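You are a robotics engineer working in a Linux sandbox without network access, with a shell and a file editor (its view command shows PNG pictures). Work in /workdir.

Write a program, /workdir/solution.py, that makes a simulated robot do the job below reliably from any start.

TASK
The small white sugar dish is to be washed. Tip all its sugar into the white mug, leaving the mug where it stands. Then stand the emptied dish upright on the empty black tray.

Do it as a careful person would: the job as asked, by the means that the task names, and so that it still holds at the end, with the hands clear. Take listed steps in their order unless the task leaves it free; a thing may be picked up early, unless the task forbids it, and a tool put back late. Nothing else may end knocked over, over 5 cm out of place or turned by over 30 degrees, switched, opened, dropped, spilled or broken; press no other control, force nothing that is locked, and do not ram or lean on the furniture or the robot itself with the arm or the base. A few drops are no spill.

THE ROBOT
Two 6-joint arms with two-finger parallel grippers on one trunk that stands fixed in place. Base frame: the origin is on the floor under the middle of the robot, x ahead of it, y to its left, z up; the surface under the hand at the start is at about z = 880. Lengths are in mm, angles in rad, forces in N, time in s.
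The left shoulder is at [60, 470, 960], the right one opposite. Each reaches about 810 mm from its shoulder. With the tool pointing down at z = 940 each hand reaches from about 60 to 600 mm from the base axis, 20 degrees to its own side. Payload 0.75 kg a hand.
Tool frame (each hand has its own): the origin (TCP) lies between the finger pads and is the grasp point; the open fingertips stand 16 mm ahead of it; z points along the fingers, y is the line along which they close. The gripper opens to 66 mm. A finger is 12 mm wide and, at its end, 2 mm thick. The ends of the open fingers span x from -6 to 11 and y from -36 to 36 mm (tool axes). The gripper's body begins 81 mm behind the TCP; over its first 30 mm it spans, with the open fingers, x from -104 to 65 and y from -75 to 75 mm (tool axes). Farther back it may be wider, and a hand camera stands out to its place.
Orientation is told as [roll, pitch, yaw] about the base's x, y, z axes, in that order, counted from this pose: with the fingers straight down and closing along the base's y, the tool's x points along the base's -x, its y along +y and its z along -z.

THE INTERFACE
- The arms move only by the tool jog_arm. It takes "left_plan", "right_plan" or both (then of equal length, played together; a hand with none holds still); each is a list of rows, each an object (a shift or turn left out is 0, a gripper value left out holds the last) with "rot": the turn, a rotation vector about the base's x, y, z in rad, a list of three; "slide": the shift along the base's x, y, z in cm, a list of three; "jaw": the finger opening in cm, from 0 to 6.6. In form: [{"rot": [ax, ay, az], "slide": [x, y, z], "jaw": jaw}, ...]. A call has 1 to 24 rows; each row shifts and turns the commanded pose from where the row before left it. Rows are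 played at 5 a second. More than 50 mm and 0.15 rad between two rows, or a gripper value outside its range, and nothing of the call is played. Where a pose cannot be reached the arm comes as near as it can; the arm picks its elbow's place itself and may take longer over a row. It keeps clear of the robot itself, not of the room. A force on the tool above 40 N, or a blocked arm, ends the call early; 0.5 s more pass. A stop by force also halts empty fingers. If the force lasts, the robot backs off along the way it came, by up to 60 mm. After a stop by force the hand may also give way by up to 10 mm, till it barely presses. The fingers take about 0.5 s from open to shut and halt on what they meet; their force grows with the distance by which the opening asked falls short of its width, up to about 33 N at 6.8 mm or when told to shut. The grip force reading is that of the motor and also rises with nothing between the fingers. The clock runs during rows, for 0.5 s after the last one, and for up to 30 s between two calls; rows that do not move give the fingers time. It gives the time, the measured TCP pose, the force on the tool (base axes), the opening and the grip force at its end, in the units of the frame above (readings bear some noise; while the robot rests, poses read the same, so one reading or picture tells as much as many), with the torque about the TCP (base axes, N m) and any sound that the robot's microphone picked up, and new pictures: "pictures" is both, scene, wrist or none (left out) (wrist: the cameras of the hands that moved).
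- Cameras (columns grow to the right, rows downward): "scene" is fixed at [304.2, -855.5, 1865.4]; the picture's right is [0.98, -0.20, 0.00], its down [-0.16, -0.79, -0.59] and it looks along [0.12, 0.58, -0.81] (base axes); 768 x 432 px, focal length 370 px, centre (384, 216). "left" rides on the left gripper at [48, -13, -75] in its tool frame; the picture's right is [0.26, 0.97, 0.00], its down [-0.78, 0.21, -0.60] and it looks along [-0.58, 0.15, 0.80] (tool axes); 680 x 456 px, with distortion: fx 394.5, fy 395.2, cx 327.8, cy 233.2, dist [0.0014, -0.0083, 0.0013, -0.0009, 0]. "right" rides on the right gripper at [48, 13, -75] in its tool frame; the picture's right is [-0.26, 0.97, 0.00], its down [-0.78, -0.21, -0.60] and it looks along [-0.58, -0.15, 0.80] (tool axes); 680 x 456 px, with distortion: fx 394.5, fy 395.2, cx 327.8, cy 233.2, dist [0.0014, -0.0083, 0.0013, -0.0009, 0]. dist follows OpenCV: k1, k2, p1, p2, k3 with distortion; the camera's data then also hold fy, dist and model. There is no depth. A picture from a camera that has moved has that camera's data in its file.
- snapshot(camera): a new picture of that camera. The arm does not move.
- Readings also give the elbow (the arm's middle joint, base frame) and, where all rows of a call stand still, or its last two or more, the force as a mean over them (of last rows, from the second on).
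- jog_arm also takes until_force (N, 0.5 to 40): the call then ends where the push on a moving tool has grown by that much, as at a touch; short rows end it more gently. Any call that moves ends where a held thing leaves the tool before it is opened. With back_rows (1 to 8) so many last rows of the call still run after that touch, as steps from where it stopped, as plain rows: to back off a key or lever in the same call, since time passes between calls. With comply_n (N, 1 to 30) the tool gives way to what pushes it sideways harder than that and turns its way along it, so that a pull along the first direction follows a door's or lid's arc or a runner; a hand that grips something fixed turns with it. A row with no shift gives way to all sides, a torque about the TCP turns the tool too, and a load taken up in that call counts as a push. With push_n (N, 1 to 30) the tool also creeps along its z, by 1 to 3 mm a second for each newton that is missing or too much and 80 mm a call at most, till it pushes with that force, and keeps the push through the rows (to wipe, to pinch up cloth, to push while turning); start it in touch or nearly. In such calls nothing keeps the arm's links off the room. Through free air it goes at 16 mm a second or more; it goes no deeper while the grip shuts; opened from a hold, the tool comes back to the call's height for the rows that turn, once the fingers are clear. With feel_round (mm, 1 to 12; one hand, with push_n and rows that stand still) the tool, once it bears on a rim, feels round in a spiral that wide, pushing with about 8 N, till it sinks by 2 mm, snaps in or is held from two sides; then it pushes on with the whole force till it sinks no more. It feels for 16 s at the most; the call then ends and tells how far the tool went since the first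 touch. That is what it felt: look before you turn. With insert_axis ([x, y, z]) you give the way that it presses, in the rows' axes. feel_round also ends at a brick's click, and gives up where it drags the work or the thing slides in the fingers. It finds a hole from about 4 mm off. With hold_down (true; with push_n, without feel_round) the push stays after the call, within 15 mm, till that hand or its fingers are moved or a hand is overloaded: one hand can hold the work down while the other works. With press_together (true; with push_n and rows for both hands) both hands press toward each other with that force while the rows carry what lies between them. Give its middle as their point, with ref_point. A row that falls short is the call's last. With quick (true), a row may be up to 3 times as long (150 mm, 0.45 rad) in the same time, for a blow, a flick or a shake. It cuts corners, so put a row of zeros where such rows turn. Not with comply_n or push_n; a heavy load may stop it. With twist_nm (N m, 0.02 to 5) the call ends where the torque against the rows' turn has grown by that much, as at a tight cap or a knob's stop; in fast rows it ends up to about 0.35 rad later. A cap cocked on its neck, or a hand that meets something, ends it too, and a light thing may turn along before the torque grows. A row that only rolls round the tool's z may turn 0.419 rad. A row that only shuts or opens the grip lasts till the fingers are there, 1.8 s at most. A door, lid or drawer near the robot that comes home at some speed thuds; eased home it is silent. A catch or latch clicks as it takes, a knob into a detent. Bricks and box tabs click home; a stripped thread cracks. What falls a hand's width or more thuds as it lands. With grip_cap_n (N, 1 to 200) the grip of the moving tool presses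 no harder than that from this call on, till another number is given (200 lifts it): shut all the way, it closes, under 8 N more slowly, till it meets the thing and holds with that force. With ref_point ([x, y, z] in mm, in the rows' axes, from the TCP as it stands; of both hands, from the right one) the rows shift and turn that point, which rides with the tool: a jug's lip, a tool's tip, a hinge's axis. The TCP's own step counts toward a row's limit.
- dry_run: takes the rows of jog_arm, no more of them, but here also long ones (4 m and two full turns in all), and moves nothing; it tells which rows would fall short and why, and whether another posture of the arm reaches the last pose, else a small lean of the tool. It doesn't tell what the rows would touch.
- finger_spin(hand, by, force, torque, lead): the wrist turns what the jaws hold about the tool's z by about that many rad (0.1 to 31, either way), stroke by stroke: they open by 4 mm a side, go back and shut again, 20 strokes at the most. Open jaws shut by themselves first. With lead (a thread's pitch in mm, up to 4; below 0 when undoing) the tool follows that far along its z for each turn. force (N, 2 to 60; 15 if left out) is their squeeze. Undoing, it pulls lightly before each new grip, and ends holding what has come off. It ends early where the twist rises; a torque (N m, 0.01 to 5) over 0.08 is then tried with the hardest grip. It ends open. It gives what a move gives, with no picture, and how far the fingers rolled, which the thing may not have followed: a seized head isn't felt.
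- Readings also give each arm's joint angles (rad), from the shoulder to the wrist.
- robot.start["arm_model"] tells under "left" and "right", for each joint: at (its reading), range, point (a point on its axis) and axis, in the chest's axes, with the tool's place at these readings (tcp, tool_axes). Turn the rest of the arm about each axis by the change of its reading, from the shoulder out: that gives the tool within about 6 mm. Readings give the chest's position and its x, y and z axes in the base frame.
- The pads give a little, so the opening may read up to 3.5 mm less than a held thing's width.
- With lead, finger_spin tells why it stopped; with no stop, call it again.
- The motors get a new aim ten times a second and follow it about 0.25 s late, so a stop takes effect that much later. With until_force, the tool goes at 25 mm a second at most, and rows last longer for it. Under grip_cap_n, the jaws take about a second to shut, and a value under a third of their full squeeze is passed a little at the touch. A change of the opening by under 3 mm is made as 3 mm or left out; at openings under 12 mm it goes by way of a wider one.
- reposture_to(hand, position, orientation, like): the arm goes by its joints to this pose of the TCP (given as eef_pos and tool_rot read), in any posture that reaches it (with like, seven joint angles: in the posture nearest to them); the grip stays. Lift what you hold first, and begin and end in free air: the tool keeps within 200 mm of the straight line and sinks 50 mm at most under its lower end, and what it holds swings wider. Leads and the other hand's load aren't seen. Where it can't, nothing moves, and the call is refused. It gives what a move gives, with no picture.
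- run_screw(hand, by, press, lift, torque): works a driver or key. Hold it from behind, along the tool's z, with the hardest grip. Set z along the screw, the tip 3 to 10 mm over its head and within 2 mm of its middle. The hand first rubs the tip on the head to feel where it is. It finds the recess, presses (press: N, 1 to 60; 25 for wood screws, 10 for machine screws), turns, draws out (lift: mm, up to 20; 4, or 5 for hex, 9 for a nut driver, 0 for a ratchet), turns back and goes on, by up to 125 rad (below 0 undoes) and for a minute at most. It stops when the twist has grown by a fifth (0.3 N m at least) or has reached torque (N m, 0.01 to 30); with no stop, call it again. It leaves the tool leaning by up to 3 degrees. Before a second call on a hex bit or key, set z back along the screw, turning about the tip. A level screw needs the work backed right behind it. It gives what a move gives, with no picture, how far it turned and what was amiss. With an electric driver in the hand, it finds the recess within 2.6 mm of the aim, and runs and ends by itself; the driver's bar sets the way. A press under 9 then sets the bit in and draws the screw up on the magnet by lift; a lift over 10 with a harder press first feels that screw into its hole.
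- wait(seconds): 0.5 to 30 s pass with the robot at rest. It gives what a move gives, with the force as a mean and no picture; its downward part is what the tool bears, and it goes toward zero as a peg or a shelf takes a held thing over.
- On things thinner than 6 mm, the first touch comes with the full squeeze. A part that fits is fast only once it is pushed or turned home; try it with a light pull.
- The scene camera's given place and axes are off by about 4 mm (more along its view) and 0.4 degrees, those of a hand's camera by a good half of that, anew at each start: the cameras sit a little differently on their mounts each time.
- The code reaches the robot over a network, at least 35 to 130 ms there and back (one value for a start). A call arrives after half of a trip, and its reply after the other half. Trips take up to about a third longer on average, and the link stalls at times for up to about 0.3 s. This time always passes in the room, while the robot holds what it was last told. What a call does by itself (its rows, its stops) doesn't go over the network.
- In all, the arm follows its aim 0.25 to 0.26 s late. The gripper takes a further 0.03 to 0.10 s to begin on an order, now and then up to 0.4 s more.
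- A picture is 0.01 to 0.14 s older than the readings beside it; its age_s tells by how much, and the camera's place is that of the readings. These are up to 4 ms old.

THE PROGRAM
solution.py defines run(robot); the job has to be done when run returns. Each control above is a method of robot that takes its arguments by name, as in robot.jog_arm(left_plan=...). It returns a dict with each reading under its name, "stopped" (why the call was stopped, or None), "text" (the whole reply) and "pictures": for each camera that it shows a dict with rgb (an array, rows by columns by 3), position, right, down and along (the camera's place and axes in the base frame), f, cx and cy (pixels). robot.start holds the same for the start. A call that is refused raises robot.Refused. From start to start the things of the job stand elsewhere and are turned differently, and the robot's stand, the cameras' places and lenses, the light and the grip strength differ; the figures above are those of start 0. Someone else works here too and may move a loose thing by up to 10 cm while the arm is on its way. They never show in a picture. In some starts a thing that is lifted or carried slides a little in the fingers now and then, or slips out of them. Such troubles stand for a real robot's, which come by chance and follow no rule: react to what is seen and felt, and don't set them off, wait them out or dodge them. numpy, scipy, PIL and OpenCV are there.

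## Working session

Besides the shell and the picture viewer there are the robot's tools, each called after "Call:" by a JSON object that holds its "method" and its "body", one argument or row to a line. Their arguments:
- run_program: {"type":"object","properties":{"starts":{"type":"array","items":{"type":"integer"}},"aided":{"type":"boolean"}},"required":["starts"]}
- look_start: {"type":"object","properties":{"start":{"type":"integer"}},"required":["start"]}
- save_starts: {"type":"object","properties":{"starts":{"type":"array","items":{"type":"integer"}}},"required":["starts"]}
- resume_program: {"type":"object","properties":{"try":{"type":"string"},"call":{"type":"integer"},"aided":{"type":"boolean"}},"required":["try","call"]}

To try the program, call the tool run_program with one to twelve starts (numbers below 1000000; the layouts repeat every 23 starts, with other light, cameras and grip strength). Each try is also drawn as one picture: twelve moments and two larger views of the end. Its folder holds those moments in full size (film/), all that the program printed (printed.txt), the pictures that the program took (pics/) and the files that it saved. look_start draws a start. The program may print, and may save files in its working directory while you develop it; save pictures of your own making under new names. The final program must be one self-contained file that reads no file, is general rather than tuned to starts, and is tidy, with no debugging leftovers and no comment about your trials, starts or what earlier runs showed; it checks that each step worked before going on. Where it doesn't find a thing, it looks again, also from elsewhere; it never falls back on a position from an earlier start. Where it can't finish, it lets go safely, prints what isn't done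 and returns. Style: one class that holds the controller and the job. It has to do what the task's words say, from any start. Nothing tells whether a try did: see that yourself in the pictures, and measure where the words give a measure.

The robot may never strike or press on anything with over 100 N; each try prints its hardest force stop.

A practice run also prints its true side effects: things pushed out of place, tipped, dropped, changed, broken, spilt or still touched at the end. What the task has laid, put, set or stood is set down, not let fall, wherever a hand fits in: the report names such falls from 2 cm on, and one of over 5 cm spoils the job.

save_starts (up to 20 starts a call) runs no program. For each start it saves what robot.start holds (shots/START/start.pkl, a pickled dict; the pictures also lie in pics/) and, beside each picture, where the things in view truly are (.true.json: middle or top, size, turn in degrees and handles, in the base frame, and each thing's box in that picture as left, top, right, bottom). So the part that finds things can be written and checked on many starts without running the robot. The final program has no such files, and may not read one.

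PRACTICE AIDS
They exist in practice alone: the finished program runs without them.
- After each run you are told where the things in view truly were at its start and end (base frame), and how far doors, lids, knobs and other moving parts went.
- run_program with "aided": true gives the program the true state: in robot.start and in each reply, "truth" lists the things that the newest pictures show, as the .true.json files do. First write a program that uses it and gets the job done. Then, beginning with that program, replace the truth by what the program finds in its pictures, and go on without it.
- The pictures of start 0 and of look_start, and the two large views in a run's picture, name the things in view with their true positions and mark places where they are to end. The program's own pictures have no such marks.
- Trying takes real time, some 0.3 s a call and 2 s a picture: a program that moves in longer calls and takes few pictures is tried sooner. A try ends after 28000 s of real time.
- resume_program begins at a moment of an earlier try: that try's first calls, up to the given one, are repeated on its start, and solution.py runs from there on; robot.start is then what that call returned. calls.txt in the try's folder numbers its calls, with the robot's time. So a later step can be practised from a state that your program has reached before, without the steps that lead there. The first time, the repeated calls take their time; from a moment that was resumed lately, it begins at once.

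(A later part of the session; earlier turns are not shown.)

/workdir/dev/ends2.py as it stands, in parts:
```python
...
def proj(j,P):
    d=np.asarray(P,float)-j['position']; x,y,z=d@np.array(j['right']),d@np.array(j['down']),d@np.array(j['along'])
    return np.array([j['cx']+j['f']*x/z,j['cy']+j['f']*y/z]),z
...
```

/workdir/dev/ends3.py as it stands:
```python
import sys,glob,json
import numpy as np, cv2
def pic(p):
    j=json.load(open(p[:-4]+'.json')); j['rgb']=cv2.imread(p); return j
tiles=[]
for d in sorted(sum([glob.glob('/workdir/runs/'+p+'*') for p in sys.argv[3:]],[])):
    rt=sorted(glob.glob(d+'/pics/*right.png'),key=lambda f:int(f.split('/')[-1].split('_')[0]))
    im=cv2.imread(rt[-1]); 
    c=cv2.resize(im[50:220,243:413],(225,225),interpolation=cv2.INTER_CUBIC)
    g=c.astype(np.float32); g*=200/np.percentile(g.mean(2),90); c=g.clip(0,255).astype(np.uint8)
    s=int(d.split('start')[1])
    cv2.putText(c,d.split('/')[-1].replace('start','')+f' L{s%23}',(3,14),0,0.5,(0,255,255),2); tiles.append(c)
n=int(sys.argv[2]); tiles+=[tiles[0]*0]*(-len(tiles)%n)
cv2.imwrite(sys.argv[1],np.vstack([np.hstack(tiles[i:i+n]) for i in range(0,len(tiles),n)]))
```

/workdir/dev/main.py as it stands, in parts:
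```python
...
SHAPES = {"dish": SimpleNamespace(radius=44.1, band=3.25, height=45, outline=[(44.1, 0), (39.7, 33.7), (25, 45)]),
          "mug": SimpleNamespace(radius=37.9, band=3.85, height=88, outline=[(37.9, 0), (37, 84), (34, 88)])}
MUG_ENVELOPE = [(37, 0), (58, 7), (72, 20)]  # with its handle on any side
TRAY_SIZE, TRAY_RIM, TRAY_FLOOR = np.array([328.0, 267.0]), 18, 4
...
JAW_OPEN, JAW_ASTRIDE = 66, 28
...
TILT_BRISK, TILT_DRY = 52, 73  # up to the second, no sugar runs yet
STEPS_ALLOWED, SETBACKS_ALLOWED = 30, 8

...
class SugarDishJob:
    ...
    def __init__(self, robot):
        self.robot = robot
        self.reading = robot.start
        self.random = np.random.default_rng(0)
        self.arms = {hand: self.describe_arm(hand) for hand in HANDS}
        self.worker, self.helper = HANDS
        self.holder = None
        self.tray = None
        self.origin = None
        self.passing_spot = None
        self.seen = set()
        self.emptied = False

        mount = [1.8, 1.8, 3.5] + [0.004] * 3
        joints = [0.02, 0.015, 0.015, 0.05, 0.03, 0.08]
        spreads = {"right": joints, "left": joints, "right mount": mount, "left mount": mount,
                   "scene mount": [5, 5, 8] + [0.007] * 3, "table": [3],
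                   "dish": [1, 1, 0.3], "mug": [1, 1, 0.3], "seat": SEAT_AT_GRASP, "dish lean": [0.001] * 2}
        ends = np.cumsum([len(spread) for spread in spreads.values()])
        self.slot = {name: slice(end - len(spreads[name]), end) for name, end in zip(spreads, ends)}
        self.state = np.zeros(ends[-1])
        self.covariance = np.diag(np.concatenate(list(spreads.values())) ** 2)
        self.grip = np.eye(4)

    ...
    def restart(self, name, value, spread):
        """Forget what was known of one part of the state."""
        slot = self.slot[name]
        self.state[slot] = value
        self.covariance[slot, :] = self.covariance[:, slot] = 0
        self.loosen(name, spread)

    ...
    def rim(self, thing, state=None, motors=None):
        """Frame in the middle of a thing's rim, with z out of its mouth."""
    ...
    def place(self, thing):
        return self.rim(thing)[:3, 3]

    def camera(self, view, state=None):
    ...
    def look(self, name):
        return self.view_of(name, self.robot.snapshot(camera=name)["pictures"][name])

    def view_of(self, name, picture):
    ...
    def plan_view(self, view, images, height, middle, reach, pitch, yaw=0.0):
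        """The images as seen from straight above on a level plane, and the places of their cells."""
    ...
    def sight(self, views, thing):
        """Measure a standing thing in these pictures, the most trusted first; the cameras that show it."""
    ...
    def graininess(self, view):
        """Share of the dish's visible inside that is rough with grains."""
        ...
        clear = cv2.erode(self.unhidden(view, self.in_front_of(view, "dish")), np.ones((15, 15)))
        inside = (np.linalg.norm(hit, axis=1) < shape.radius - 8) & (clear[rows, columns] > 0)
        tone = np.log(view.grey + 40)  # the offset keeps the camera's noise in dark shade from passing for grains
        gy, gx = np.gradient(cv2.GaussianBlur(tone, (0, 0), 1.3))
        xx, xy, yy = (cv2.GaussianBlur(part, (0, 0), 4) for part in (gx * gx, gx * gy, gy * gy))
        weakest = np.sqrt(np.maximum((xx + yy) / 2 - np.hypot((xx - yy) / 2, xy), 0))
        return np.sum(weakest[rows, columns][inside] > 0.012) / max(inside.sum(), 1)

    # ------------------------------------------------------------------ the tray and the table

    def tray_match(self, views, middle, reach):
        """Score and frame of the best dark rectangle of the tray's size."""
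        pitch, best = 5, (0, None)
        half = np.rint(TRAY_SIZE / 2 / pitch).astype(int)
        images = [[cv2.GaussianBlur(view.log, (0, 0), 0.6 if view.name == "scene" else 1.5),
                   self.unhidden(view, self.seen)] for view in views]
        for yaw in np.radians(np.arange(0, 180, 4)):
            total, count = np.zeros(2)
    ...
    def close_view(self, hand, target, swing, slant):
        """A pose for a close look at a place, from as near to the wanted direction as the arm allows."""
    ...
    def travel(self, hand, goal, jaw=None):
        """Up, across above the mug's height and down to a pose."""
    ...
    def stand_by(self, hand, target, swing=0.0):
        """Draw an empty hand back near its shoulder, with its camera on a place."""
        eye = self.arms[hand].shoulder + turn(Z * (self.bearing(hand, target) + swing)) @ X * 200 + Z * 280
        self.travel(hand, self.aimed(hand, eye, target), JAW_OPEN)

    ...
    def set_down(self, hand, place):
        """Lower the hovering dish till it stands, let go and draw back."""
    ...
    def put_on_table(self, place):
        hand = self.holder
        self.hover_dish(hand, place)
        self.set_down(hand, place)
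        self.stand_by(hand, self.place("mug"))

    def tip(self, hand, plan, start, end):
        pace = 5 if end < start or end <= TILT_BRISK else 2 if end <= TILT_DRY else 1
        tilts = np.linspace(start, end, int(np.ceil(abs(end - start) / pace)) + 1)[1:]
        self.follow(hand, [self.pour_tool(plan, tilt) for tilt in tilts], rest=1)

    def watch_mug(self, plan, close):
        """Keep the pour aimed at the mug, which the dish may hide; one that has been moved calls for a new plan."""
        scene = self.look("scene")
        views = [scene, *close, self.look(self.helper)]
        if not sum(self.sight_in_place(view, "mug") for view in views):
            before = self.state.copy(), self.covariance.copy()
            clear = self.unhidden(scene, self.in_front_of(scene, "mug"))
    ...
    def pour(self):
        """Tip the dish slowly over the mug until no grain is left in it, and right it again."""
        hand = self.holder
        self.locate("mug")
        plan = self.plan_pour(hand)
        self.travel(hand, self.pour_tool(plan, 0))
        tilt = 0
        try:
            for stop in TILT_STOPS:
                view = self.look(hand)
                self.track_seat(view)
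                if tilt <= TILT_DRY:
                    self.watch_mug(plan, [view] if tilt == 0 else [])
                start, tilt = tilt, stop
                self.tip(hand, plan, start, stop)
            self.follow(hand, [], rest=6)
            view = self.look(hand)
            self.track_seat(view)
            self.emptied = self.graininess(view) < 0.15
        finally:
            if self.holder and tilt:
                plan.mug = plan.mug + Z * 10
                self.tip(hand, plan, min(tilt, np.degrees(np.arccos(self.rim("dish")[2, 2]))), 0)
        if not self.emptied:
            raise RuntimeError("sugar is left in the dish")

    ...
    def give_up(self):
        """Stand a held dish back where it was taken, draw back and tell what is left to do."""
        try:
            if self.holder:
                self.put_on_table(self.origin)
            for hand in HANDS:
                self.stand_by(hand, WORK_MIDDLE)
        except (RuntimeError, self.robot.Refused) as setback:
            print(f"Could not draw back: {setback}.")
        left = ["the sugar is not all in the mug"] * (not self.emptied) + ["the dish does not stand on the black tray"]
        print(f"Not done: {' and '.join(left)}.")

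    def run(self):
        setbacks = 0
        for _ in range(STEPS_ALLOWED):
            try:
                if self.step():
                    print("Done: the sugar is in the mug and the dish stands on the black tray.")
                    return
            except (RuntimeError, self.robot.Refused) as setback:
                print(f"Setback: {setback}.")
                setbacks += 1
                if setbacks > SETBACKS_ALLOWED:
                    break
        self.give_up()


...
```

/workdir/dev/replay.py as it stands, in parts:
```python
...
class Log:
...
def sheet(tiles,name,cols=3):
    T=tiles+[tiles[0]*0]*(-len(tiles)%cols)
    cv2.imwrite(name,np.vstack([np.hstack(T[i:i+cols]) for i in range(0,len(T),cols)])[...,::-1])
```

View /tmp/ends_old.png

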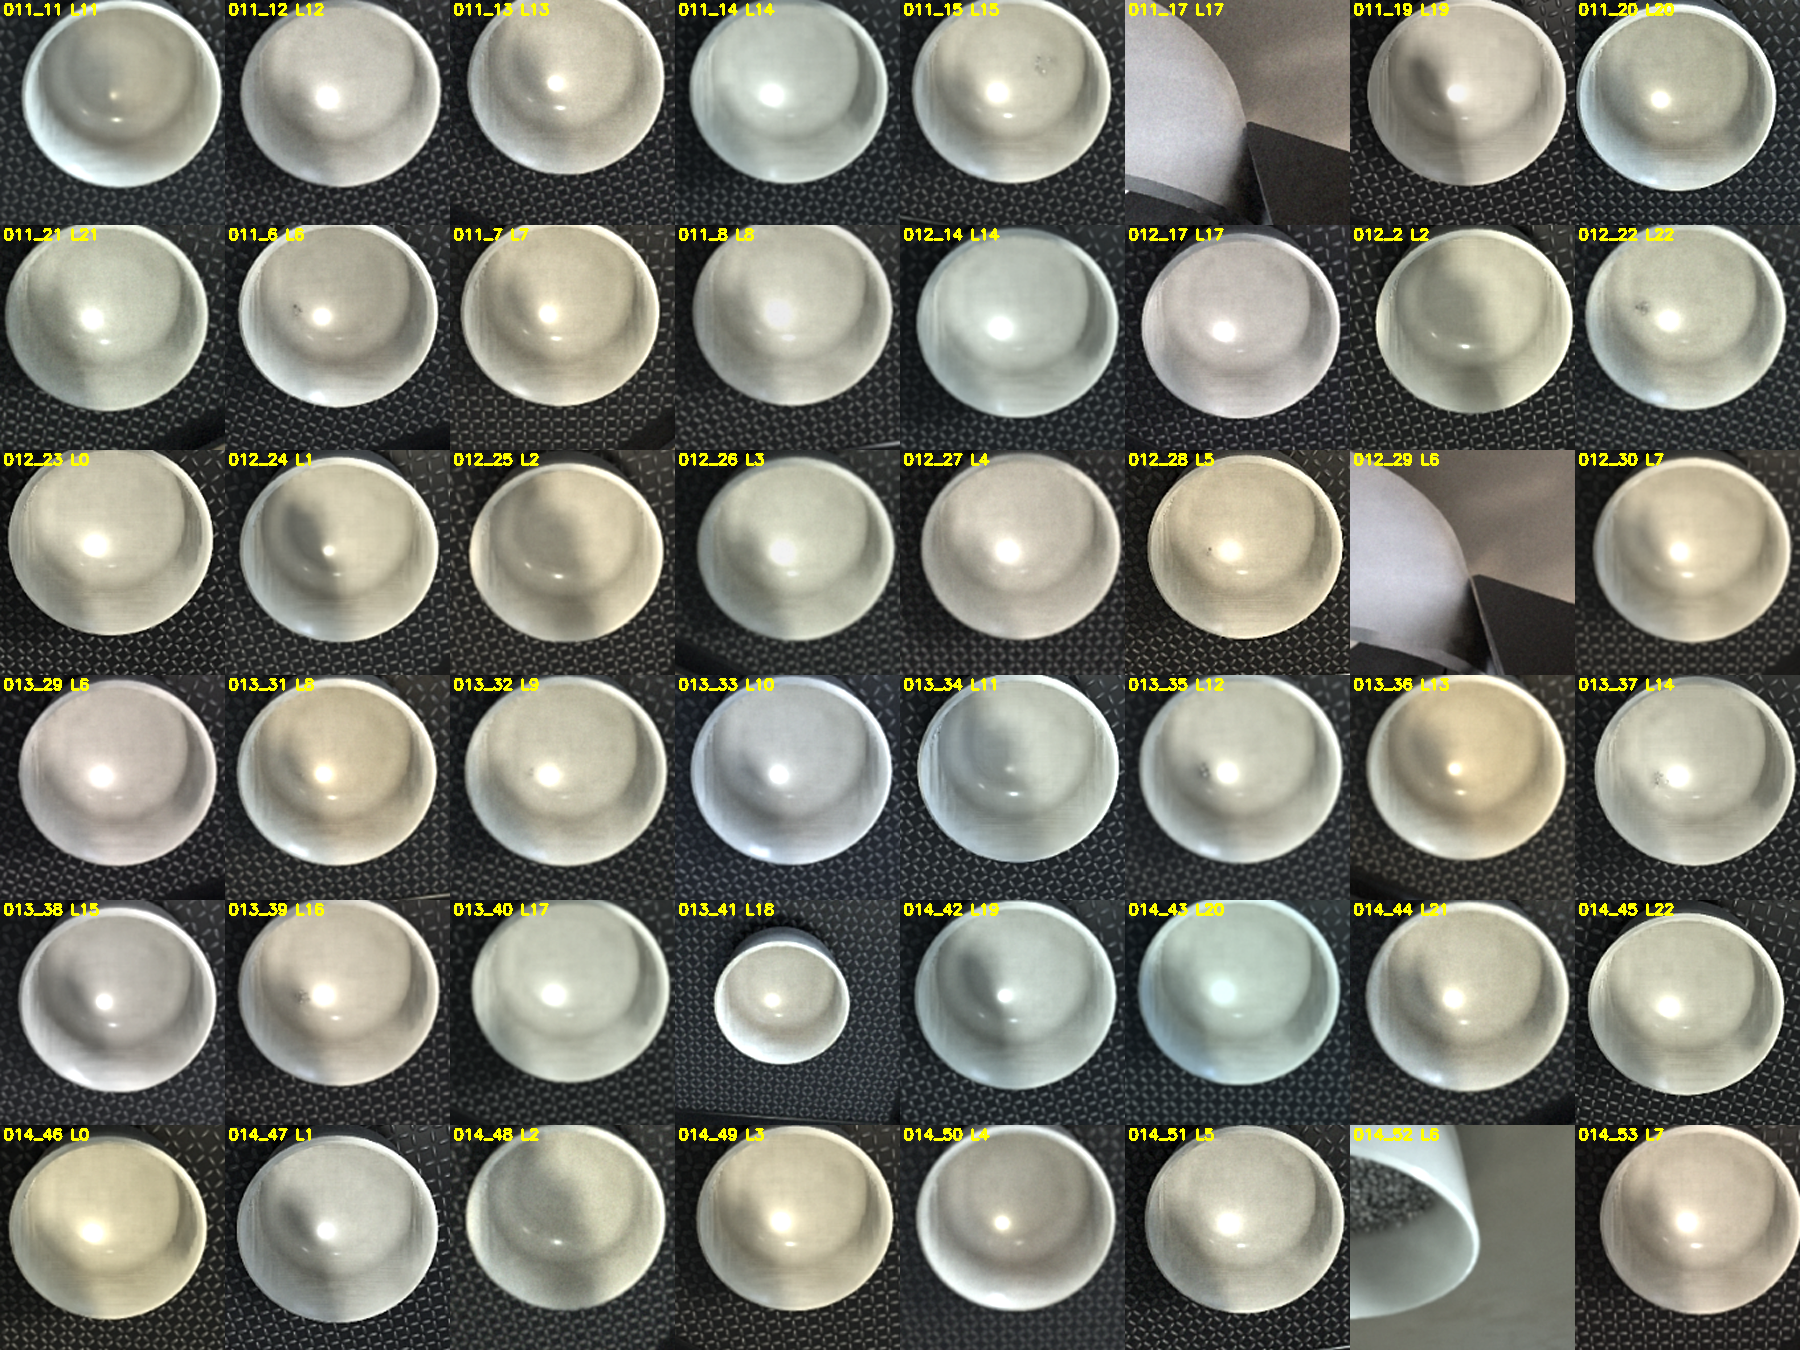

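```bash
cd /workdir && grep -n "" runs/021_start63/log.txt | sed -n '/plan swing/,$p' | cut -c1-190 | tail -42; tail -32 runs/021_start63/calls.txt | tr '\n' ';'; grep -c . runs/021_start63/calls.txt; grep "pick\|hover_dish" runs/021_start63/log.txt
```

```text
127:[ 94 119.2]   right seat OK  ([100  96 100] s0.91 u0.4) [ 0.3  2.6 -3.7  1.8 -3.8  1.3] err [-3.1  2.6  0.3] tilt 72.8/73 w 4.9 grain 0.695
128:[ 96 119.2]   #95 scene mug --  ([46  0] s0.11 u0.0) [ 545.2 -145.9  965.5] err [-3.5  2.7 -2.5] tilt 0.0/0
129:[ 96 119.2]   #96 left mug OK  ([29 95] s0.50 u0.1) ring0.60 [ 545.2 -145.9  965.5] err [-3.5  2.8 -2.5] tilt 0.0/0
130:[ 97 122.5]     right n7 at [ 560.  -108.8 1060.7] miss [0.4 0.3 0.7] 0.1 lead [-0.2  3.3 -1.7] room 0.33 q3 1.43 F 21 w 4.9
131:[ 98 122.5]   right seat OK  ([100  94 100] s0.91 u0.3) [ 0.3  2.6 -3.7  1.9 -3.8  1.4] err [-3.3  2.2  0.1] tilt 80.0/80 w 4.9 grain 0.976
132:[ 99 125.1]     right n7 at [ 559.7 -119.2 1061.4] miss [-0.1 -0.6  2.5] 0.3 lead [-0.1  3.7 -3.5] room 0.35 q3 1.51 F 13 w 4.9
133:[100 125.1]   right seat OK  ([ 96  96 100] s0.91 u0.4) [ 0.3  2.6 -3.7  1.9 -3.9  1.3] err [-3.5  2.3  0.4] tilt 87.0/87 w 4.9 grain 0.987
134:[101 127.8]     right n7 at [ 560.  -128.6 1055.9] miss [-0.  -0.3 -2.5] 0.6 lead [-0.1  3.9 -1.7] room 0.40 q3 1.59 F 5 w 4.9
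135:[102 127.8]   right seat OK  ([100  94 100] s0.91 u0.2) [ 0.3  2.6 -3.7  2.  -3.9  1.3] err [-3.6  2.3  0.2] tilt 93.9/94 w 4.9 grain 1.000
136:[103 130.6]     right n8 at [ 560.3 -138.8 1058. ] miss [ 0.1  0.7 -0. ] 0.4 lead [-0.1  3.4 -1.7] room 0.48 q3 1.63 F 5 w 4.9
137:[104 130.6]   right seat OK  ([100  94 100] s0.91 u0.4) [ 0.3  2.6 -3.7  2.  -3.9  1.3] err [-3.4  2.5  0.3] tilt 101.7/102 w 4.9 grain 1.000
138:[105 133.6]     right n9 at [ 559.8 -151.1 1062.1] miss [-0.7  1.1  0.7] 0.4 lead [ 0.4  2.6 -2.1] room 0.60 q3 1.68 F 5 w 4.9
139:[106 133.6]   right seat OK  ([100  94 100] s0.91 u0.3) [ 0.2  2.6 -3.7  2.1 -3.9  1.2] err [-2.9  2.5  1.5] tilt 111.0/111 w 4.9 grain 0.002
140:[107 136.7]     right n10 at [ 560.7 -165.1 1067.8] miss [-0.   0.5 -0.5] 0.5 lead [ 0.4  2.3 -1.8] room 0.72 q3 1.70 F 6 w 4.9
141:[108 136.7]   right seat OK  ([100  92 100] s0.91 u0.3) [ 0.2  2.6 -3.6  2.1 -3.9  1.2] err [-3.1  2.   1.2] tilt 120.5/121 w 4.9 grain 0.009
142:[109 139.9]     right n10 at [ 561.2 -179.  1073.3] miss [ 0.2 -0.9 -0.7] 0.2 lead [ 0.3  2.9 -1.3] room 0.61 q3 1.72 F 6 w 4.9
143:[110 141.7]     right n0 at [ 561.  -179.  1072.9] miss [0. 0. 0.] 0.0 lead [ 0.3  2.9 -1.3] room 0.00 q3 1.72 F 4 w 4.9
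144:[111 141.7]   right seat OK  ([100  92 100] s0.91 u0.4) [ 0.2  2.6 -3.6  2.1 -3.9  1.2] err [-2.8  2.4  1.5] tilt 131.0/131 w 4.9 grain 0.033
145:[113 148.9]     right n27 at [ 486.7 -130.5 1031. ] miss [-2.3  2.4  0.3] 2.0 lead [ 1.9  1.2 -1.6] room 0.25 q3 0.96 F 3 w 4.9
146:[113 148.9] put_on_tray
147:[114 148.9]   tray ['scene'] 0.94 [ 507.9 -506.3] [505.0, -511.0, 884.0]
148:[114 148.9] hover_dish right
149:[115 152.8]     right n14 at [ 514.  -469.2 1023.3] miss [ 0.9 -1.1  0.9] 0.4 lead [ 1.3  2.  -2.3] room 0.42 q3 1.76 F 18 w 4.9
150:[116 154.8]     right n5 at [ 513.  -467.3  943.6] miss [-0.1  0.7  0.2] 0.4 lead [ 1.3  1.5 -2.4] room 0.32 q3 1.93 F 6 w 4.9
151:[117 154.8]   right seat OK  ([ 82  83 100] s0.91 u1.5) [ 0.4  2.6 -3.5  2.1 -4.3  1.3] err [-0.1  1.4 -1.6] tilt 0.4/1 w 4.9 grain 0.000
152:[118 154.8]   tray ['scene'] 0.98 [ 499.2 -493.2] [505.0, -511.0, 884.0]
153:[118 154.8] set_down right
154:[119 157.0]     right n3 at [ 513.1 -467.8  924.4] miss [0.  0.2 0.9] 0.3 lead [ 1.3  1.3 -3. ] room 0.27 q3 1.95 F 7 w 4.9
155:[120 157.0]   right seat OK  ([ 84  87 100] s0.91 u0.2) [ 0.5  2.6 -3.5  2.1 -4.3  1.3] err [-0.1  1.8 -1.4] tilt 0.2/1 w 4.9 grain 0.000
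156:[121 159.3]     right n5 at [ 514.1 -468.5  914.4] miss [ 1.  -0.5  3.8] 0.7 lead [ 1.3  1.3 -3. ] room 0.23 q3 1.98 F 9 w 4.9
157:[122 161.8]     right n0 at [ 514.2 -468.4  914.5] miss [0. 0. 0.] 0.0 lead [ 1.3  1.3 -3. ] room 0.00 q3 1.97 F 3 w 27.8
158:[123 163.8]     right n7 at [ 482.7 -461.9  971.8] miss [ 0.4 -0.2  1.3] 0.4 lead [ 1.   1.5 -3.9] room 0.25 q3 1.99 F 12 w 27.8
159:[124 165.0]     right n3 at [ 482.8 -461.6 1012. ] miss [0.2 0.3 0.3] 0.2 lead [ 0.9  1.3 -4.1] room 0.44 q3 1.89 F 9 w 27.8
160:[125 167.2]     right n6 at [ 459.1 -505.6 1069. ] miss [ 0.3 -2.6 -0.6] 0.7 lead [ 0.7  3.1 -3.7] room 0.64 q3 1.42 F 17 w 65.8
161:[126 167.2]   #126 right dish OK  ([100  37] s1.00 u0.4) ring0.63 [ 508.5 -507.5  925.8] err [-0.6  0.5 -2.7] tilt 0.1/0
162:[126 167.2]   grain 0.060
163:[126 167.2] stand_by right
164:[127 170.1]     right n7 at [ 327.3 -493.5 1182.3] miss [-0.2 -0.3  1.3] 0.4 lead [ 0.8  3.3 -4.7] room 0.52 q3 1.59 F 10 w 65.8
165:[127 170.1] locate dish
166:[128 170.1]   #128 scene dish OK  ([79 41] s1.00 u2.4) ring0.63 [ 507.5 -508.8  924.9] err [-1.5 -0.8 -3.6] tilt 0.1/0
167:[129 170.1]   tray ['scene'] 0.99 [ 500.1 -500.2] [505.0, -511.0, 884.0]
168:[129 170.1] dq [  15.9   -1.4    8.6  -37.1   -7.    48.1   47.9   12.3    5.5 -125.6  -14.3   -9. ] table 875.7
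98 122.6 s snapshot;99 125.1 s jog_arm;100 125.3 s snapshot;101 127.8 s jog_arm;102 127.9 s snapshot;103 130.6 s jog_arm;104 130.7 s snapshot;105 133.6 s jog_arm;106 133.7 s snapshot;107 136.7 s jog_arm;108 136.9 s snapshot;109 139.9 s jog_arm;110 141.7 s jog_arm;111 141.8 s snapshot;112 147.5 s jog_arm;113 148.9 s jog_arm;114 149.1 s snapshot;115 152.8 s jog_arm;116 154.8 s jog_arm;117 154.9 s snapshot;118 155.3 s snapshot;119 157.0 s jog_arm;120 157.1 s snapshot;121 159.3 s jog_arm;122 161.8 s jog_arm;123 163.8 s jog_arm;124 165.0 s jog_arm;125 167.2 s jog_arm;126 167.3 s snapshot;127 170.1 s jog_arm;128 170.2 s snapshot;129 170.5 s snapshot;129
[ 11  14.6] pick left
[ 25  33.8] hover_dish left
[ 59  83.4] pick right
[114 148.9] hover_dish right
```

```bash
cd /workdir && cat > dev/exp_res.py <<'EOF'
import pickle, numpy as np
MODE='@@'
def run(robot):
    L=pickle.load(open('/workdir/dev/log63.pkl','rb'))
    calls={c['n']:c for c in L['calls']}
    def replay(n):
        rows=calls[n]['rows']
        for k in range(0,len(rows),24): r=robot.jog_arm(right_plan=rows[k:k+24])
        return r
    if MODE=='shake':
        rows=[]
        for k in range(4): rows+=[{'slide':[0,0,1.5]},{'slide':[0,0,-1.5]}]
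        r=robot.jog_arm(right_plan=rows+[{'slide':[0,0,0]}]*3)
    replay(113)
    if MODE=='twice':
        back=[{k:(list(-np.array(v)) if k!='jaw' else v) for k,v in row.items()} for row in calls[113]['rows'][:27][::-1]]
        for k in range(0,len(back),24): robot.jog_arm(right_plan=back[k:k+24])
        robot.wait(seconds=2); replay(113)
    for n in (115,116,119,121,122,123,124,125): r=replay(n)
    robot.snapshot(camera='right')
    print(MODE,r['right_eef_pos'])
EOF
cp runs/021_start63/log.pkl dev/log63.pkl; python - <<'EOF'
import pickle
L=pickle.load(open('/workdir/dev/log63.pkl','rb'))
print([(c['n'],len(c['rows'])) for c in L['calls'] if c['n']>105])
EOF
sed 's/@@/shake/' dev/exp_res.py > solution.py
```

```text
[(107, 11), (109, 11), (110, 6), (113, 28), (115, 14), (116, 7), (119, 4), (121, 7), (122, 4), (123, 7), (124, 3), (125, 8), (127, 9)]
```

Call:
{"method": "resume_program", "body": {
  "try": "021_start63",
  "call": 111
}}

```text
start 63: the program ran to its end; ended at 168 s after 12 calls; force stops 0; side effects: none; picture: runs/024_start63/film.png
truly, at the start (base frame, mm): sugar dish middle [493.0, 144.0, 903.0], turned 169.0 degrees; mug middle [542.0, -133.0, 924.0], turned 113.0 degrees; black tray top [505.0, -511.0, 884.0], turned -129.0 degrees; kettle switch middle [634.0, 462.0, 918.0], turned to 0.0 degrees (shut 0.0, open 14.0)
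truly, at the end (base frame, mm): sugar dish middle [510.0, -509.0, 906.0], turned 78.0 degrees; mug middle [542.0, -133.0, 924.0], turned 113.0 degrees; black tray top [505.0, -511.0, 884.0], turned -129.0 degrees; serving tray middle [505.0, -511.0, 889.0], turned -129.0 degrees; lid middle [850.0, -470.0, 1090.0], turned 180.0 degrees; water bottle middle [850.0, -470.0, 986.0], turned 180.0 degrees
truly, parts that move: kettle switch turns from 0 (shut) to 14 (open) degrees: 0 at the start, 0 to 0 on the way, 0 at the end; spray bottle trigger turns from 0 (shut) to 20 (open) degrees: -0 at the start, -0 to -0 on the way, -0 at the end
shake [459.1, -505.0, 1070.0]
```

```bash
cd /workdir && sed 's/@@/plain/' dev/exp_res.py > solution.py
```

```text
(no output)
```

Call:
{"method": "resume_program", "body": {
  "try": "021_start63",
  "call": 111
}}

```text
start 63: the program ran to its end; ended at 166 s after 11 calls; force stops 0; side effects: none; picture: runs/025_start63/film.png
truly, at the start (base frame, mm): sugar dish middle [493.0, 144.0, 903.0], turned 169.0 degrees; mug middle [542.0, -133.0, 924.0], turned 113.0 degrees; black tray top [505.0, -511.0, 884.0], turned -129.0 degrees; kettle switch middle [634.0, 462.0, 918.0], turned to 0.0 degrees (shut 0.0, open 14.0)
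truly, at the end (base frame, mm): sugar dish middle [510.0, -508.0, 906.0], turned 79.0 degrees; mug middle [542.0, -133.0, 924.0], turned 113.0 degrees; black tray top [505.0, -511.0, 884.0], turned -129.0 degrees; serving tray middle [505.0, -511.0, 889.0], turned -129.0 degrees; lid middle [850.0, -470.0, 1090.0], turned 180.0 degrees; water bottle middle [850.0, -470.0, 986.0], turned 180.0 degrees
truly, parts that move: kettle switch turns from 0 (shut) to 14 (open) degrees: 0 at the start, 0 to 0 on the way, 0 at the end; spray bottle trigger turns from 0 (shut) to 20 (open) degrees: -0 at the start, -0 to -0 on the way, -0 at the end
plain [459.5, -504.7, 1069.9]
```

```bash
cd /workdir && sed 's/@@/twice/' dev/exp_res.py > solution.py
```

```text
(no output)
```

Call:
{"method": "resume_program", "body": {
  "try": "021_start63",
  "call": 111
}}

```text
start 63: the program ran to its end; ended at 182 s after 16 calls; force stops 0; side effects: none; picture: runs/026_start63/film.png
truly, at the start (base frame, mm): sugar dish middle [493.0, 144.0, 903.0], turned 169.0 degrees; mug middle [542.0, -133.0, 924.0], turned 113.0 degrees; black tray top [505.0, -511.0, 884.0], turned -129.0 degrees; kettle switch middle [634.0, 462.0, 918.0], turned to 0.0 degrees (shut 0.0, open 14.0)
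truly, at the end (base frame, mm): sugar dish middle [510.0, -509.0, 906.0], turned 79.0 degrees; mug middle [542.0, -133.0, 924.0], turned 113.0 degrees; black tray top [505.0, -511.0, 884.0], turned -129.0 degrees; serving tray middle [505.0, -511.0, 889.0], turned -129.0 degrees; lid middle [850.0, -470.0, 1090.0], turned 180.0 degrees; water bottle middle [850.0, -470.0, 986.0], turned 180.0 degrees
truly, parts that move: kettle switch turns from 0 (shut) to 14 (open) degrees: 0 at the start, 0 to 0 on the way, 0 at the end; spray bottle trigger turns from 0 (shut) to 20 (open) degrees: -0 at the start, -0 to -0 on the way, -0 at the end
twice [459.0, -504.8, 1069.4]
```

```bash
cd /workdir && cp dev/main.py solution.py && python dev/ends3.py /tmp/e.png 4 021_start63 024_ 025_ 026_ && python -c "
import cv2; im=cv2.imread('/tmp/e.png'); cv2.imwrite('/tmp/e.png',cv2.resize(im,None,fx=1.6,fy=1.6,interpolation=cv2.INTER_CUBIC))"
```

```text
(no output)
```

View /tmp/e.png

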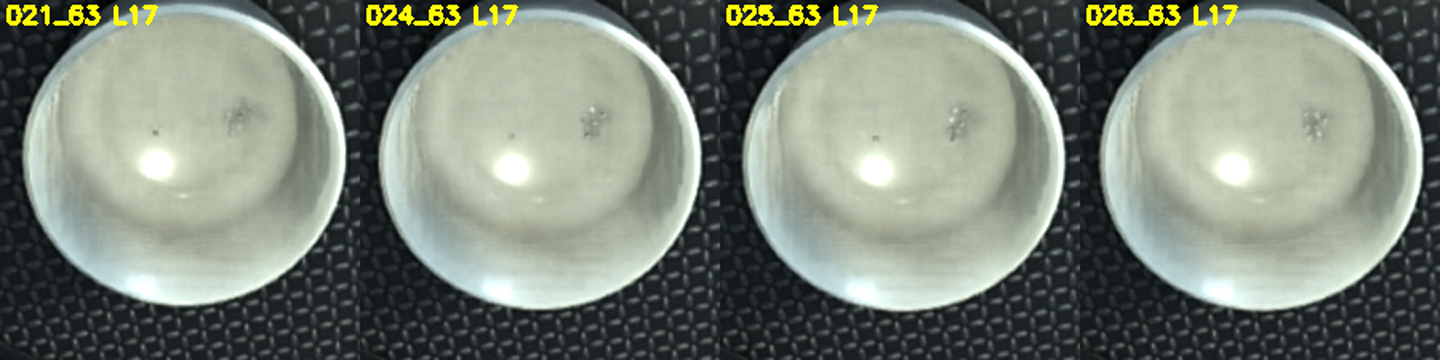

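```bash
cd /workdir && cat > dev/t27.py <<'EOF'
# collect the last close look at the standing dish of every run, with a fitted state
import sys,glob,json,pickle; sys.path.insert(0,'/workdir/dev')
from replay import *
L=Log('021_start63'); J=L.J; base=[r for r in L.rec if r['n']==126][0]
out=[]
for d in sorted(glob.glob('/workdir/runs/0[12]*')):
    if d.split('/')[-1][:3] in ('010','016','017','018','019','022'): continue
    rt=sorted(glob.glob(d+'/pics/*right.png'),key=lambda f:int(f.split('/')[-1].split('_')[0]))
    p=json.load(open(rt[-1][:-4]+'.json')); p['rgb']=cv2.imread(rt[-1])[...,::-1].copy()
    J.reading=base['reading']; J.state=L.state0.copy(); J.covariance=L.cov0.copy(); J.holder=None; J.seen=set(); J.origin=np.zeros(3)
    v=J.view_of('right',p)
    ray=np.array(p['along'])*0.97-0.25*np.array(p['down']); dish=np.array(p['position'])+ray*(929-p['position'][2])/ray[2]
    J.restart('dish',[*dish[:2],4],[20,20,1]); J.seen={'dish'}
    ok=J.sight([v],'dish')
    if ok: out.append(dict(name=d.split('/')[-1].replace('start',''),picture=p,state=J.state.copy()))
    else: print('no',d)
pickle.dump(out,open('/tmp/finals.pkl','wb')); print(len(out))
EOF
python dev/t27.py
```

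```text
no /workdir/runs/011_start17
no /workdir/runs/012_start29
no /workdir/runs/015_start13
no /workdir/runs/015_start53
no /workdir/runs/021_start69
88
```

```bash
cd /workdir && cat > dev/t28.py <<'EOF'
import sys,pickle,time; sys.path.insert(0,'/workdir/dev')
from replay import *
from scipy.ndimage import median_filter
L=Log('021_start63'); J=L.J; base=[r for r in L.rec if r['n']==126][0]
F=pickle.load(open('/tmp/finals.pkl','rb')); res=[]
for f in F:
    J.reading=base['reading']; J.state=f['state']; J.holder=None; J.seen={'dish'}
    v=J.view_of('right',f['picture']); rim=J.place('dish')
    t=time.time()
    (tone,),places=J.plan_view(v,[v.log],rim[2]-41,rim,40,0.5)
    tone=cv2.GaussianBlur(tone,(0,0),1.5)
    dark=median_filter(tone,21)-tone
    eye=J.camera(v)[:3,3]
    through=places+(eye-places)*41/(eye[2]-places[...,2:])
    m=(np.linalg.norm((places-rim)[...,:2],axis=-1)<28)&(np.linalg.norm((through-rim)[...,:2],axis=-1)<37)
    sd=1.48*np.median(np.abs(dark[m]))
    res.append((np.sum(dark[m]>0.035)/4,np.sum(dark[m]>0.05)/4,dark[m].max(),sd,f['name'],dark*m,time.time()-t))
res.sort(key=lambda r:-r[0])
for r in res[:26]: print('%5.1f %5.1f max %.3f sd %.4f %s %.2fs'%(*r[:5],r[6]))
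print('sd max',max(r[3] for r in res))
T=[]
for r in res[:24]:
    im=cv2.cvtColor((128-r[5]*1800).clip(0,255).astype(np.uint8),cv2.COLOR_GRAY2RGB); im=cv2.resize(im,(200,200)); cv2.putText(im,r[4],(3,14),0,0.5,(255,255,0),1); T.append(im)
sheet(T,'/tmp/e.png',8)
EOF
python dev/t28.py
```

```text
188.8 163.8 max 0.382 sd 0.1024 014_52 0.11s
178.8  80.0 max 0.093 sd 0.0105 014_42 0.11s
176.2  84.5 max 0.111 sd 0.0110 012_24 0.11s
162.2 106.0 max 0.122 sd 0.0117 011_19 0.11s
145.5  85.5 max 0.088 sd 0.0115 014_47 0.11s
142.8  84.5 max 0.096 sd 0.0098 021_65 0.11s
139.2  51.5 max 0.082 sd 0.0106 021_70 0.10s
137.2  65.0 max 0.091 sd 0.0111 023_111 0.11s
108.0  28.2 max 0.068 sd 0.0126 011_13 0.11s
107.0  34.2 max 0.073 sd 0.0130 020_59 0.11s
107.0  27.2 max 0.068 sd 0.0119 021_64 0.10s
105.2  40.5 max 0.085 sd 0.0102 023_110 0.11s
 98.2  42.8 max 0.114 sd 0.0144 023_103 0.11s
 96.5  21.5 max 0.075 sd 0.0112 013_34 0.11s
 95.0  15.0 max 0.056 sd 0.0131 020_57 0.13s
 94.0  59.8 max 0.102 sd 0.0101 020_56 0.12s
 93.0  35.8 max 0.090 sd 0.0114 013_31 0.11s
 90.2  30.0 max 0.080 sd 0.0116 011_7 0.11s
 87.0  47.2 max 0.094 sd 0.0111 014_44 0.11s
 85.0  51.2 max 0.151 sd 0.0126 025_63 0.11s
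 83.8  48.5 max 0.147 sd 0.0128 021_63 0.10s
 79.2  56.2 max 0.138 sd 0.0104 024_63 0.11s
 78.5  21.5 max 0.082 sd 0.0108 023_100 0.11s
 77.0  29.2 max 0.091 sd 0.0117 023_105 0.10s
 76.0  21.2 max 0.065 sd 0.0102 013_38 0.11s
 76.0  33.2 max 0.119 sd 0.0197 015_51 0.11s
sd max 0.10239206
```

View /tmp/e.png

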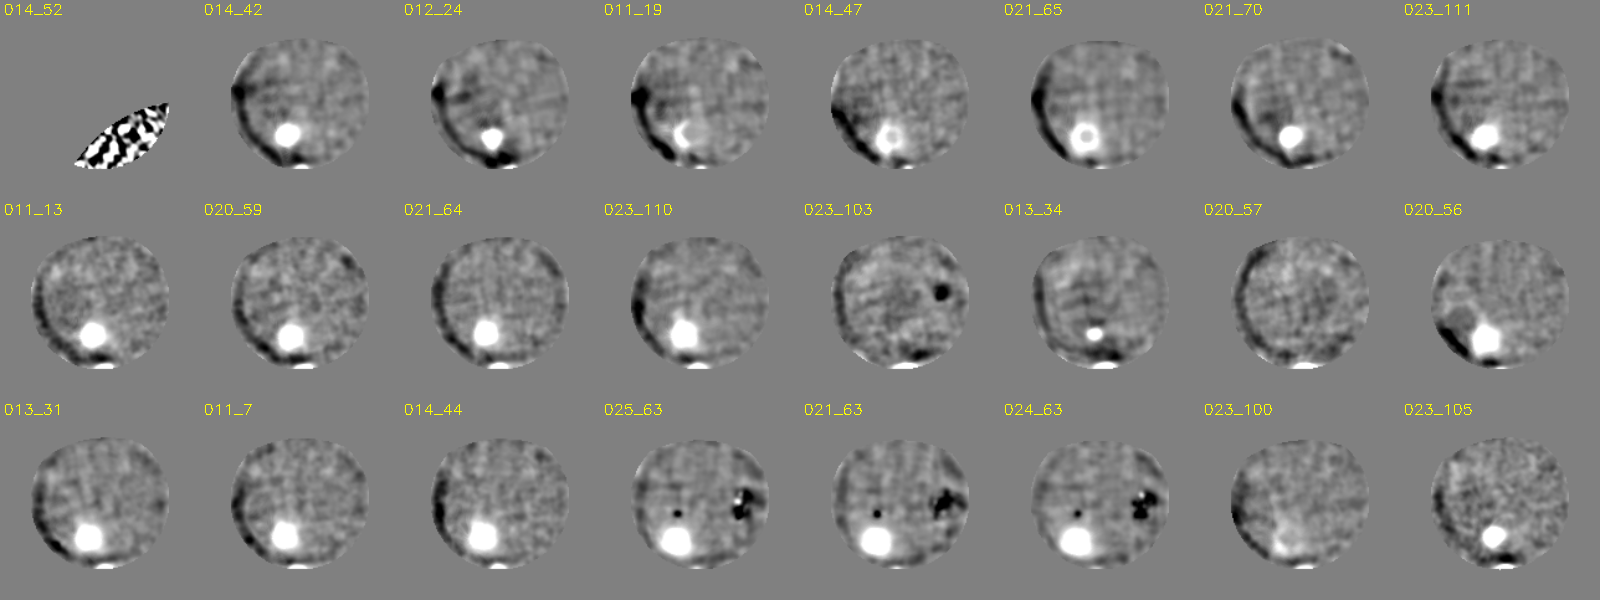

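```bash
cd /workdir && cat > dev/t28.py <<'EOF'
import sys,pickle,time; sys.path.insert(0,'/workdir/dev')
from replay import *
L=Log('021_start63'); J=L.J; base=[r for r in L.rec if r['n']==126][0]
F=pickle.load(open('/tmp/finals.pkl','rb')); P=[]
for f in F:
    J.reading=base['reading']; J.state=f['state']; J.holder=None; J.seen={'dish'}
    v=J.view_of('right',f['picture']); rim=J.place('dish')
    (tone,),places=J.plan_view(v,[v.log],rim[2]-41,rim,35,0.5)
    eye=J.camera(v)[:3,3]
    through=places+(eye-places)*41/(eye[2]-places[...,2:])
    P.append((f['name'],tone,np.linalg.norm((places-rim)[...,:2],axis=-1),np.linalg.norm((through-rim)[...,:2],axis=-1)))
pos={'021_63','024_63','025_63','026_63','023_103','023_109','011_15','011_6','012_22','013_35','013_37','013_39'}
for sig in (2,2.7,3.5):
  for R in (20,23):
    res=[]
    for n,tone,r,th in P:
        if n=='014_52': continue
        gy,gx=np.gradient(cv2.GaussianBlur(tone,(0,0),sig)); (yy,xy),xx=np.gradient(gy),np.gradient(gx,axis=1)
        pit=((xx+yy)/2-np.hypot((xx-yy)/2,xy))*sig**2
        m=(r<R)&(th<36)
        res.append((pit[m].max(),n,np.std(((xx+yy)*sig**2)[m].clip(-.02,.02))))
    res.sort(reverse=True)
    print(sig,R,'POS',' '.join('%s:%.0f'%(n,1000*a) for a,n,_ in res if n in pos))
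    print('      NEG',' '.join('%s:%.0f'%(n,1000*a) for a,n,_ in [x for x in res if x[1] not in pos][:10]))
EOF
python dev/t28.py
```

```text
2 20 POS 021_63:57 025_63:39 026_63:36 024_63:31 023_109:29 011_15:26 023_103:23 012_22:8 011_6:7 013_39:6 013_37:5 013_35:5
      NEG 015_38:14 014_48:12 015_28:11 012_2:10 020_57:10 023_105:10 020_28:9 015_51:9 020_59:9 021_70:9
2 23 POS 021_63:57 025_63:39 013_35:38 026_63:36 024_63:31 011_6:30 023_109:29 011_15:26 012_22:23 023_103:23 013_39:22 013_37:20
      NEG 012_28:29 015_28:16 015_38:14 011_19:14 014_48:12 013_32:12 014_47:11 021_64:11 014_42:10 012_2:10
2.7 20 POS 021_63:46 026_63:38 024_63:37 025_63:35 023_103:31 023_109:27 011_15:25 012_22:8 011_6:8 013_39:6 013_35:6 013_37:6
      NEG 015_38:24 014_48:14 014_47:14 021_70:13 013_34:12 015_28:12 014_42:12 015_51:11 011_19:11 023_111:11
2.7 23 POS 021_63:46 026_63:38 024_63:37 025_63:35 012_22:33 011_6:32 013_35:31 023_103:31 023_109:27 011_15:25 013_37:23 013_39:18
      NEG 011_19:24 015_38:24 014_42:20 015_51:18 015_28:17 012_28:17 014_47:15 014_48:14 021_70:13 023_111:12
3.5 20 POS 026_63:38 023_103:38 025_63:37 024_63:35 021_63:34 023_109:25 011_15:23 012_22:10 011_6:7 013_35:7 013_37:7 013_39:6
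      NEG 015_38:28 015_51:28 014_47:19 021_70:17 015_28:15 014_48:15 011_19:15 013_34:14 014_42:14 023_111:14
3.5 23 POS 012_22:50 011_6:40 026_63:38 023_103:38 025_63:37 024_63:35 021_63:34 013_35:28 023_109:25 013_39:24 011_15:23 013_37:14
      NEG 011_19:35 014_42:29 015_38:28 015_51:28 014_47:20 020_57:18 021_70:17 015_28:15 012_24:15 023_111:15
```

```bash
cd /workdir && python - <<'EOF'
s=open('dev/main.py').read()
def rep(a,b):
    global s
    assert s.count(a)==1,a
    s=s.replace(a,b)
rep('''MUG_ENVELOPE =''','''DISH_DEPTH, DISH_FLOOR = 41, 23  # inside: the depth, and the radius of the flat floor
MUG_ENVELOPE =''')
rep('''STEPS_ALLOWED, SETBACKS_ALLOWED = 30, 8''','''MOST_GRAININESS, POURS_FOR_SPECKS = 0.15, 2
STEPS_ALLOWED, SETBACKS_ALLOWED = 30, 8''')
rep('''        self.emptied = False

        mount''','''        self.pours = 0
        self.emptied = False
        self.specks_left = False

        mount''')
rep('''    # ------------------------------------------------------------------ the tray and the table
''','''    def shows_specks(self, view):
        """Whether even a few grains lie on the floor of the standing dish, where they show as round dark spots."""
        rim, eye = self.place("dish"), self.camera(view)[:3, 3]
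        (tone,), places = self.plan_view(view, [view.log], rim[2] - DISH_DEPTH, rim, 35, 0.5)
        mouth = places + (eye - places) * DISH_DEPTH / (eye[2] - places[..., 2:])
        floor = ((np.linalg.norm((places - rim)[..., :2], axis=-1) < DISH_FLOOR)
                 & (np.linalg.norm(mouth - rim, axis=-1) < SHAPES["dish"].radius - 8))
        gy, gx = np.gradient(cv2.GaussianBlur(tone, (0, 0), 2))
        (yy, xy), xx = np.gradient(gy), np.gradient(gx, axis=1)
        hollow = (xx + yy) / 2 - np.hypot((xx - yy) / 2, xy)
        return bool(np.any(hollow[floor] > 0.0045))

    # ------------------------------------------------------------------ the tray and the table
''')
rep('''            self.emptied = self.graininess(view) < 0.15
''','''            self.pours += 1
            self.emptied = self.graininess(view) < MOST_GRAININESS
''')
rep('''        self.set_down(hand, place)
        self.travel(hand, self.close_view(hand, self.place("dish"), 0, 0.45), JAW_OPEN)
        view = self.look(hand)
        if self.sight([view], "dish") and self.graininess(view) > 0.15:
            self.emptied = False
            raise RuntimeError("sugar is left in the dish")
        self.stand_by(hand, self.place("dish"))
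''','''        self.set_down(hand, place)
        self.check_empty(hand)
        self.stand_by(hand, self.place("dish"))

    def check_empty(self, hand):
        """Look into the standing dish; grains that the finger held back come out only with a fresh grip."""
        self.travel(hand, self.close_view(hand, self.place("dish"), 0, 0.45), JAW_OPEN)
        view = self.look(hand)
        if self.sight([view], "dish"):
            self.specks_left = self.shows_specks(view)
            if self.graininess(view) > MOST_GRAININESS or (self.specks_left and self.pours < POURS_FOR_SPECKS):
                self.emptied = False
                raise RuntimeError("sugar is left in the dish")
''')
rep('''        left = ["the sugar is not all in the mug"] * (not self.emptied) + ["the dish does not stand on the black tray"]
        print(f"Not done: {' and '.join(left)}.")''','''        left = ["tipping all the sugar into the mug"] * (not self.emptied) + ["standing the emptied dish on the tray"]
        print(f"Not done: {' and '.join(left)}.")''')
rep('''                    print("Done: the sugar is in the mug and the dish stands on the black tray.")
''','''                    but = ", but for a few grains," * self.specks_left
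                    print(f"Done: the sugar is in the mug{but} and the dish stands on the black tray.")
''')
open('dev/main.py','w').write(s)
EOF
awk 'length>120' dev/main.py; cat > dev/t29.py <<'EOF'
import sys,pickle; sys.path.insert(0,'/workdir/dev')
from replay import *
L=Log('021_start63'); J=L.J; base=[r for r in L.rec if r['n']==126][0]
hit=[]
for f in pickle.load(open('/tmp/finals.pkl','rb')):
    J.reading=base['reading']; J.state=f['state']; J.holder=None; J.seen={'dish'}
    if J.shows_specks(J.view_of('right',f['picture'])): hit.append(f['name'])
print(hit)
EOF
python dev/t29.py; cat dev/main.py dev/debug.py > solution.py
```

```text
['011_15', '011_6', '012_22', '012_28', '013_35', '013_37', '013_39', '014_52', '021_63', '023_103', '023_109', '024_63', '025_63', '026_63']
```

Call:
{"method": "run_program", "body": {
  "starts": [103,109,63,69],
  "aided": true
}}

```text
start 103: the program ran to its end; ended at 317 s after 237 calls; force stops 0; side effects: none; picture: runs/027_start103/film.png
truly, at the start (base frame, mm): sugar dish middle [516.0, 100.0, 903.0], turned 68.0 degrees; mug middle [516.0, -104.0, 924.0], turned 139.0 degrees; black tray top [472.0, -385.0, 884.0], turned 178.0 degrees; kettle switch middle [633.0, 413.0, 918.0], turned to 0.0 degrees (shut 0.0, open 14.0); serving tray middle [472.0, -385.0, 889.0], turned 178.0 degrees; kettle lid middle [731.0, 465.0, 1095.0], turned to -0.0 degrees (shut 0.0, open 82.0)
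truly, at the end (base frame, mm): sugar dish middle [472.0, -377.0, 906.0], turned 10.0 degrees; mug middle [516.0, -104.0, 924.0], turned 139.0 degrees; black tray top [472.0, -385.0, 884.0], turned 178.0 degrees; serving tray middle [472.0, -385.0, 889.0], turned 178.0 degrees
truly, parts that move: kettle switch turns from 0 (shut) to 14 (open) degrees: 0 at the start, 0 to 0 on the way, 0 at the end; kettle lid turns from 0 (shut) to 82 (open) degrees: -0 at the start, -0 to -0 on the way, -0 at the end; top drawer slides from 0 (shut) to 370 (open) mm: 0 at the start, 0 to 0 on the way, 0 at the end; spray bottle trigger turns from 0 (shut) to 20 (open) degrees: -0 at the start, -0 to -0 on the way, -0 at the end
Setback: sugar is left in the dish.
Setback: the dish or the mug is no longer where it stood.
Done: the sugar is in the mug and the dish stands on the black tray.
F 31; sugar dish moved [-83. -15.   0.] @139; dish anew by scene 85 @149

start 109: the program ran to its end; ended at 165 s after 124 calls; force stops 0; side effects: none; picture: runs/027_start109/film.png
truly, at the start (base frame, mm): sugar dish middle [493.0, 144.0, 903.0], turned 169.0 degrees; mug middle [542.0, -132.0, 924.0], turned 113.0 degrees; black tray top [505.0, -511.0, 884.0], turned -129.0 degrees; kettle switch middle [633.0, 463.0, 918.0], turned to 0.0 degrees (shut 0.0, open 14.0)
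truly, at the end (base frame, mm): sugar dish middle [508.0, -504.0, 906.0], turned 95.0 degrees; mug middle [542.0, -132.0, 924.0], turned 113.0 degrees; black tray top [505.0, -511.0, 884.0], turned -129.0 degrees; serving tray middle [505.0, -511.0, 889.0], turned -129.0 degrees
truly, parts that move: kettle switch turns from 0 (shut) to 14 (open) degrees: 0 at the start, 0 to 0 on the way, 0 at the end; top drawer slides from 0 (shut) to 370 (open) mm: 0 at the start, 0 to 0 on the way, 0 at the end; spray bottle trigger turns from 0 (shut) to 20 (open) degrees: -0 at the start, -0 to -0 on the way, -0 at the end
Done: the sugar is in the mug and the dish stands on the black tray.
F 31; mug anew by left 16 @83; mug anew by left 16 @87; mug anew by left 16 @91

start 63: the program ran to its end; ended at 162 s after 120 calls; force stops 0; side effects: none; picture: runs/027_start63/film.png
truly, at the start (base frame, mm): sugar dish middle [493.0, 144.0, 903.0], turned 169.0 degrees; mug middle [542.0, -133.0, 924.0], turned 113.0 degrees; black tray top [505.0, -511.0, 884.0], turned -129.0 degrees; kettle switch middle [634.0, 462.0, 918.0], turned to 0.0 degrees (shut 0.0, open 14.0)
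truly, at the end (base frame, mm): sugar dish middle [509.0, -503.0, 906.0], turned 97.0 degrees; mug middle [542.0, -133.0, 924.0], turned 113.0 degrees; black tray top [505.0, -511.0, 884.0], turned -129.0 degrees; serving tray middle [505.0, -511.0, 889.0], turned -129.0 degrees
truly, parts that move: kettle switch turns from 0 (shut) to 14 (open) degrees: 0 at the start, 0 to 0 on the way, 0 at the end; top drawer slides from 0 (shut) to 370 (open) mm: 0 at the start, 0 to 0 on the way, 0 at the end; spray bottle trigger turns from 0 (shut) to 20 (open) degrees: -0 at the start, -0 to -0 on the way, -0 at the end
Done: the sugar is in the mug and the dish stands on the black tray.
F 31; slide z-1 r-2 @28; slide z-0 r-6 @108

start 69: the program ran to its end; ended at 156 s after 119 calls; force stops 0; side effects: none; picture: runs/027_start69/film.png
truly, at the start (base frame, mm): sugar dish middle [484.0, 147.0, 903.0], turned 118.0 degrees; mug middle [506.0, -192.0, 924.0], turned 153.0 degrees; black tray top [495.0, -514.0, 884.0], turned -13.0 degrees; kettle switch middle [634.0, 412.0, 918.0], turned to 0.0 degrees (shut 0.0, open 14.0); serving tray middle [495.0, -514.0, 889.0], turned -13.0 degrees
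truly, at the end (base frame, mm): sugar dish middle [504.0, -510.0, 906.0], turned 44.0 degrees; mug middle [506.0, -192.0, 924.0], turned 153.0 degrees; black tray top [495.0, -514.0, 884.0], turned -13.0 degrees; serving tray middle [495.0, -514.0, 889.0], turned -13.0 degrees
truly, parts that move: kettle switch turns from 0 (shut) to 14 (open) degrees: 0 at the start, 0 to 0 on the way, 0 at the end; top drawer slides from 0 (shut) to 370 (open) mm: 0 at the start, 0 to 0 on the way, 0 at the end; spray bottle trigger turns from 0 (shut) to 20 (open) degrees: -0 at the start, -0 to -0 on the way, -0 at the end
Done: the sugar is in the mug and the dish stands on the black tray.
F 29; slide z4 r-2 @26
```

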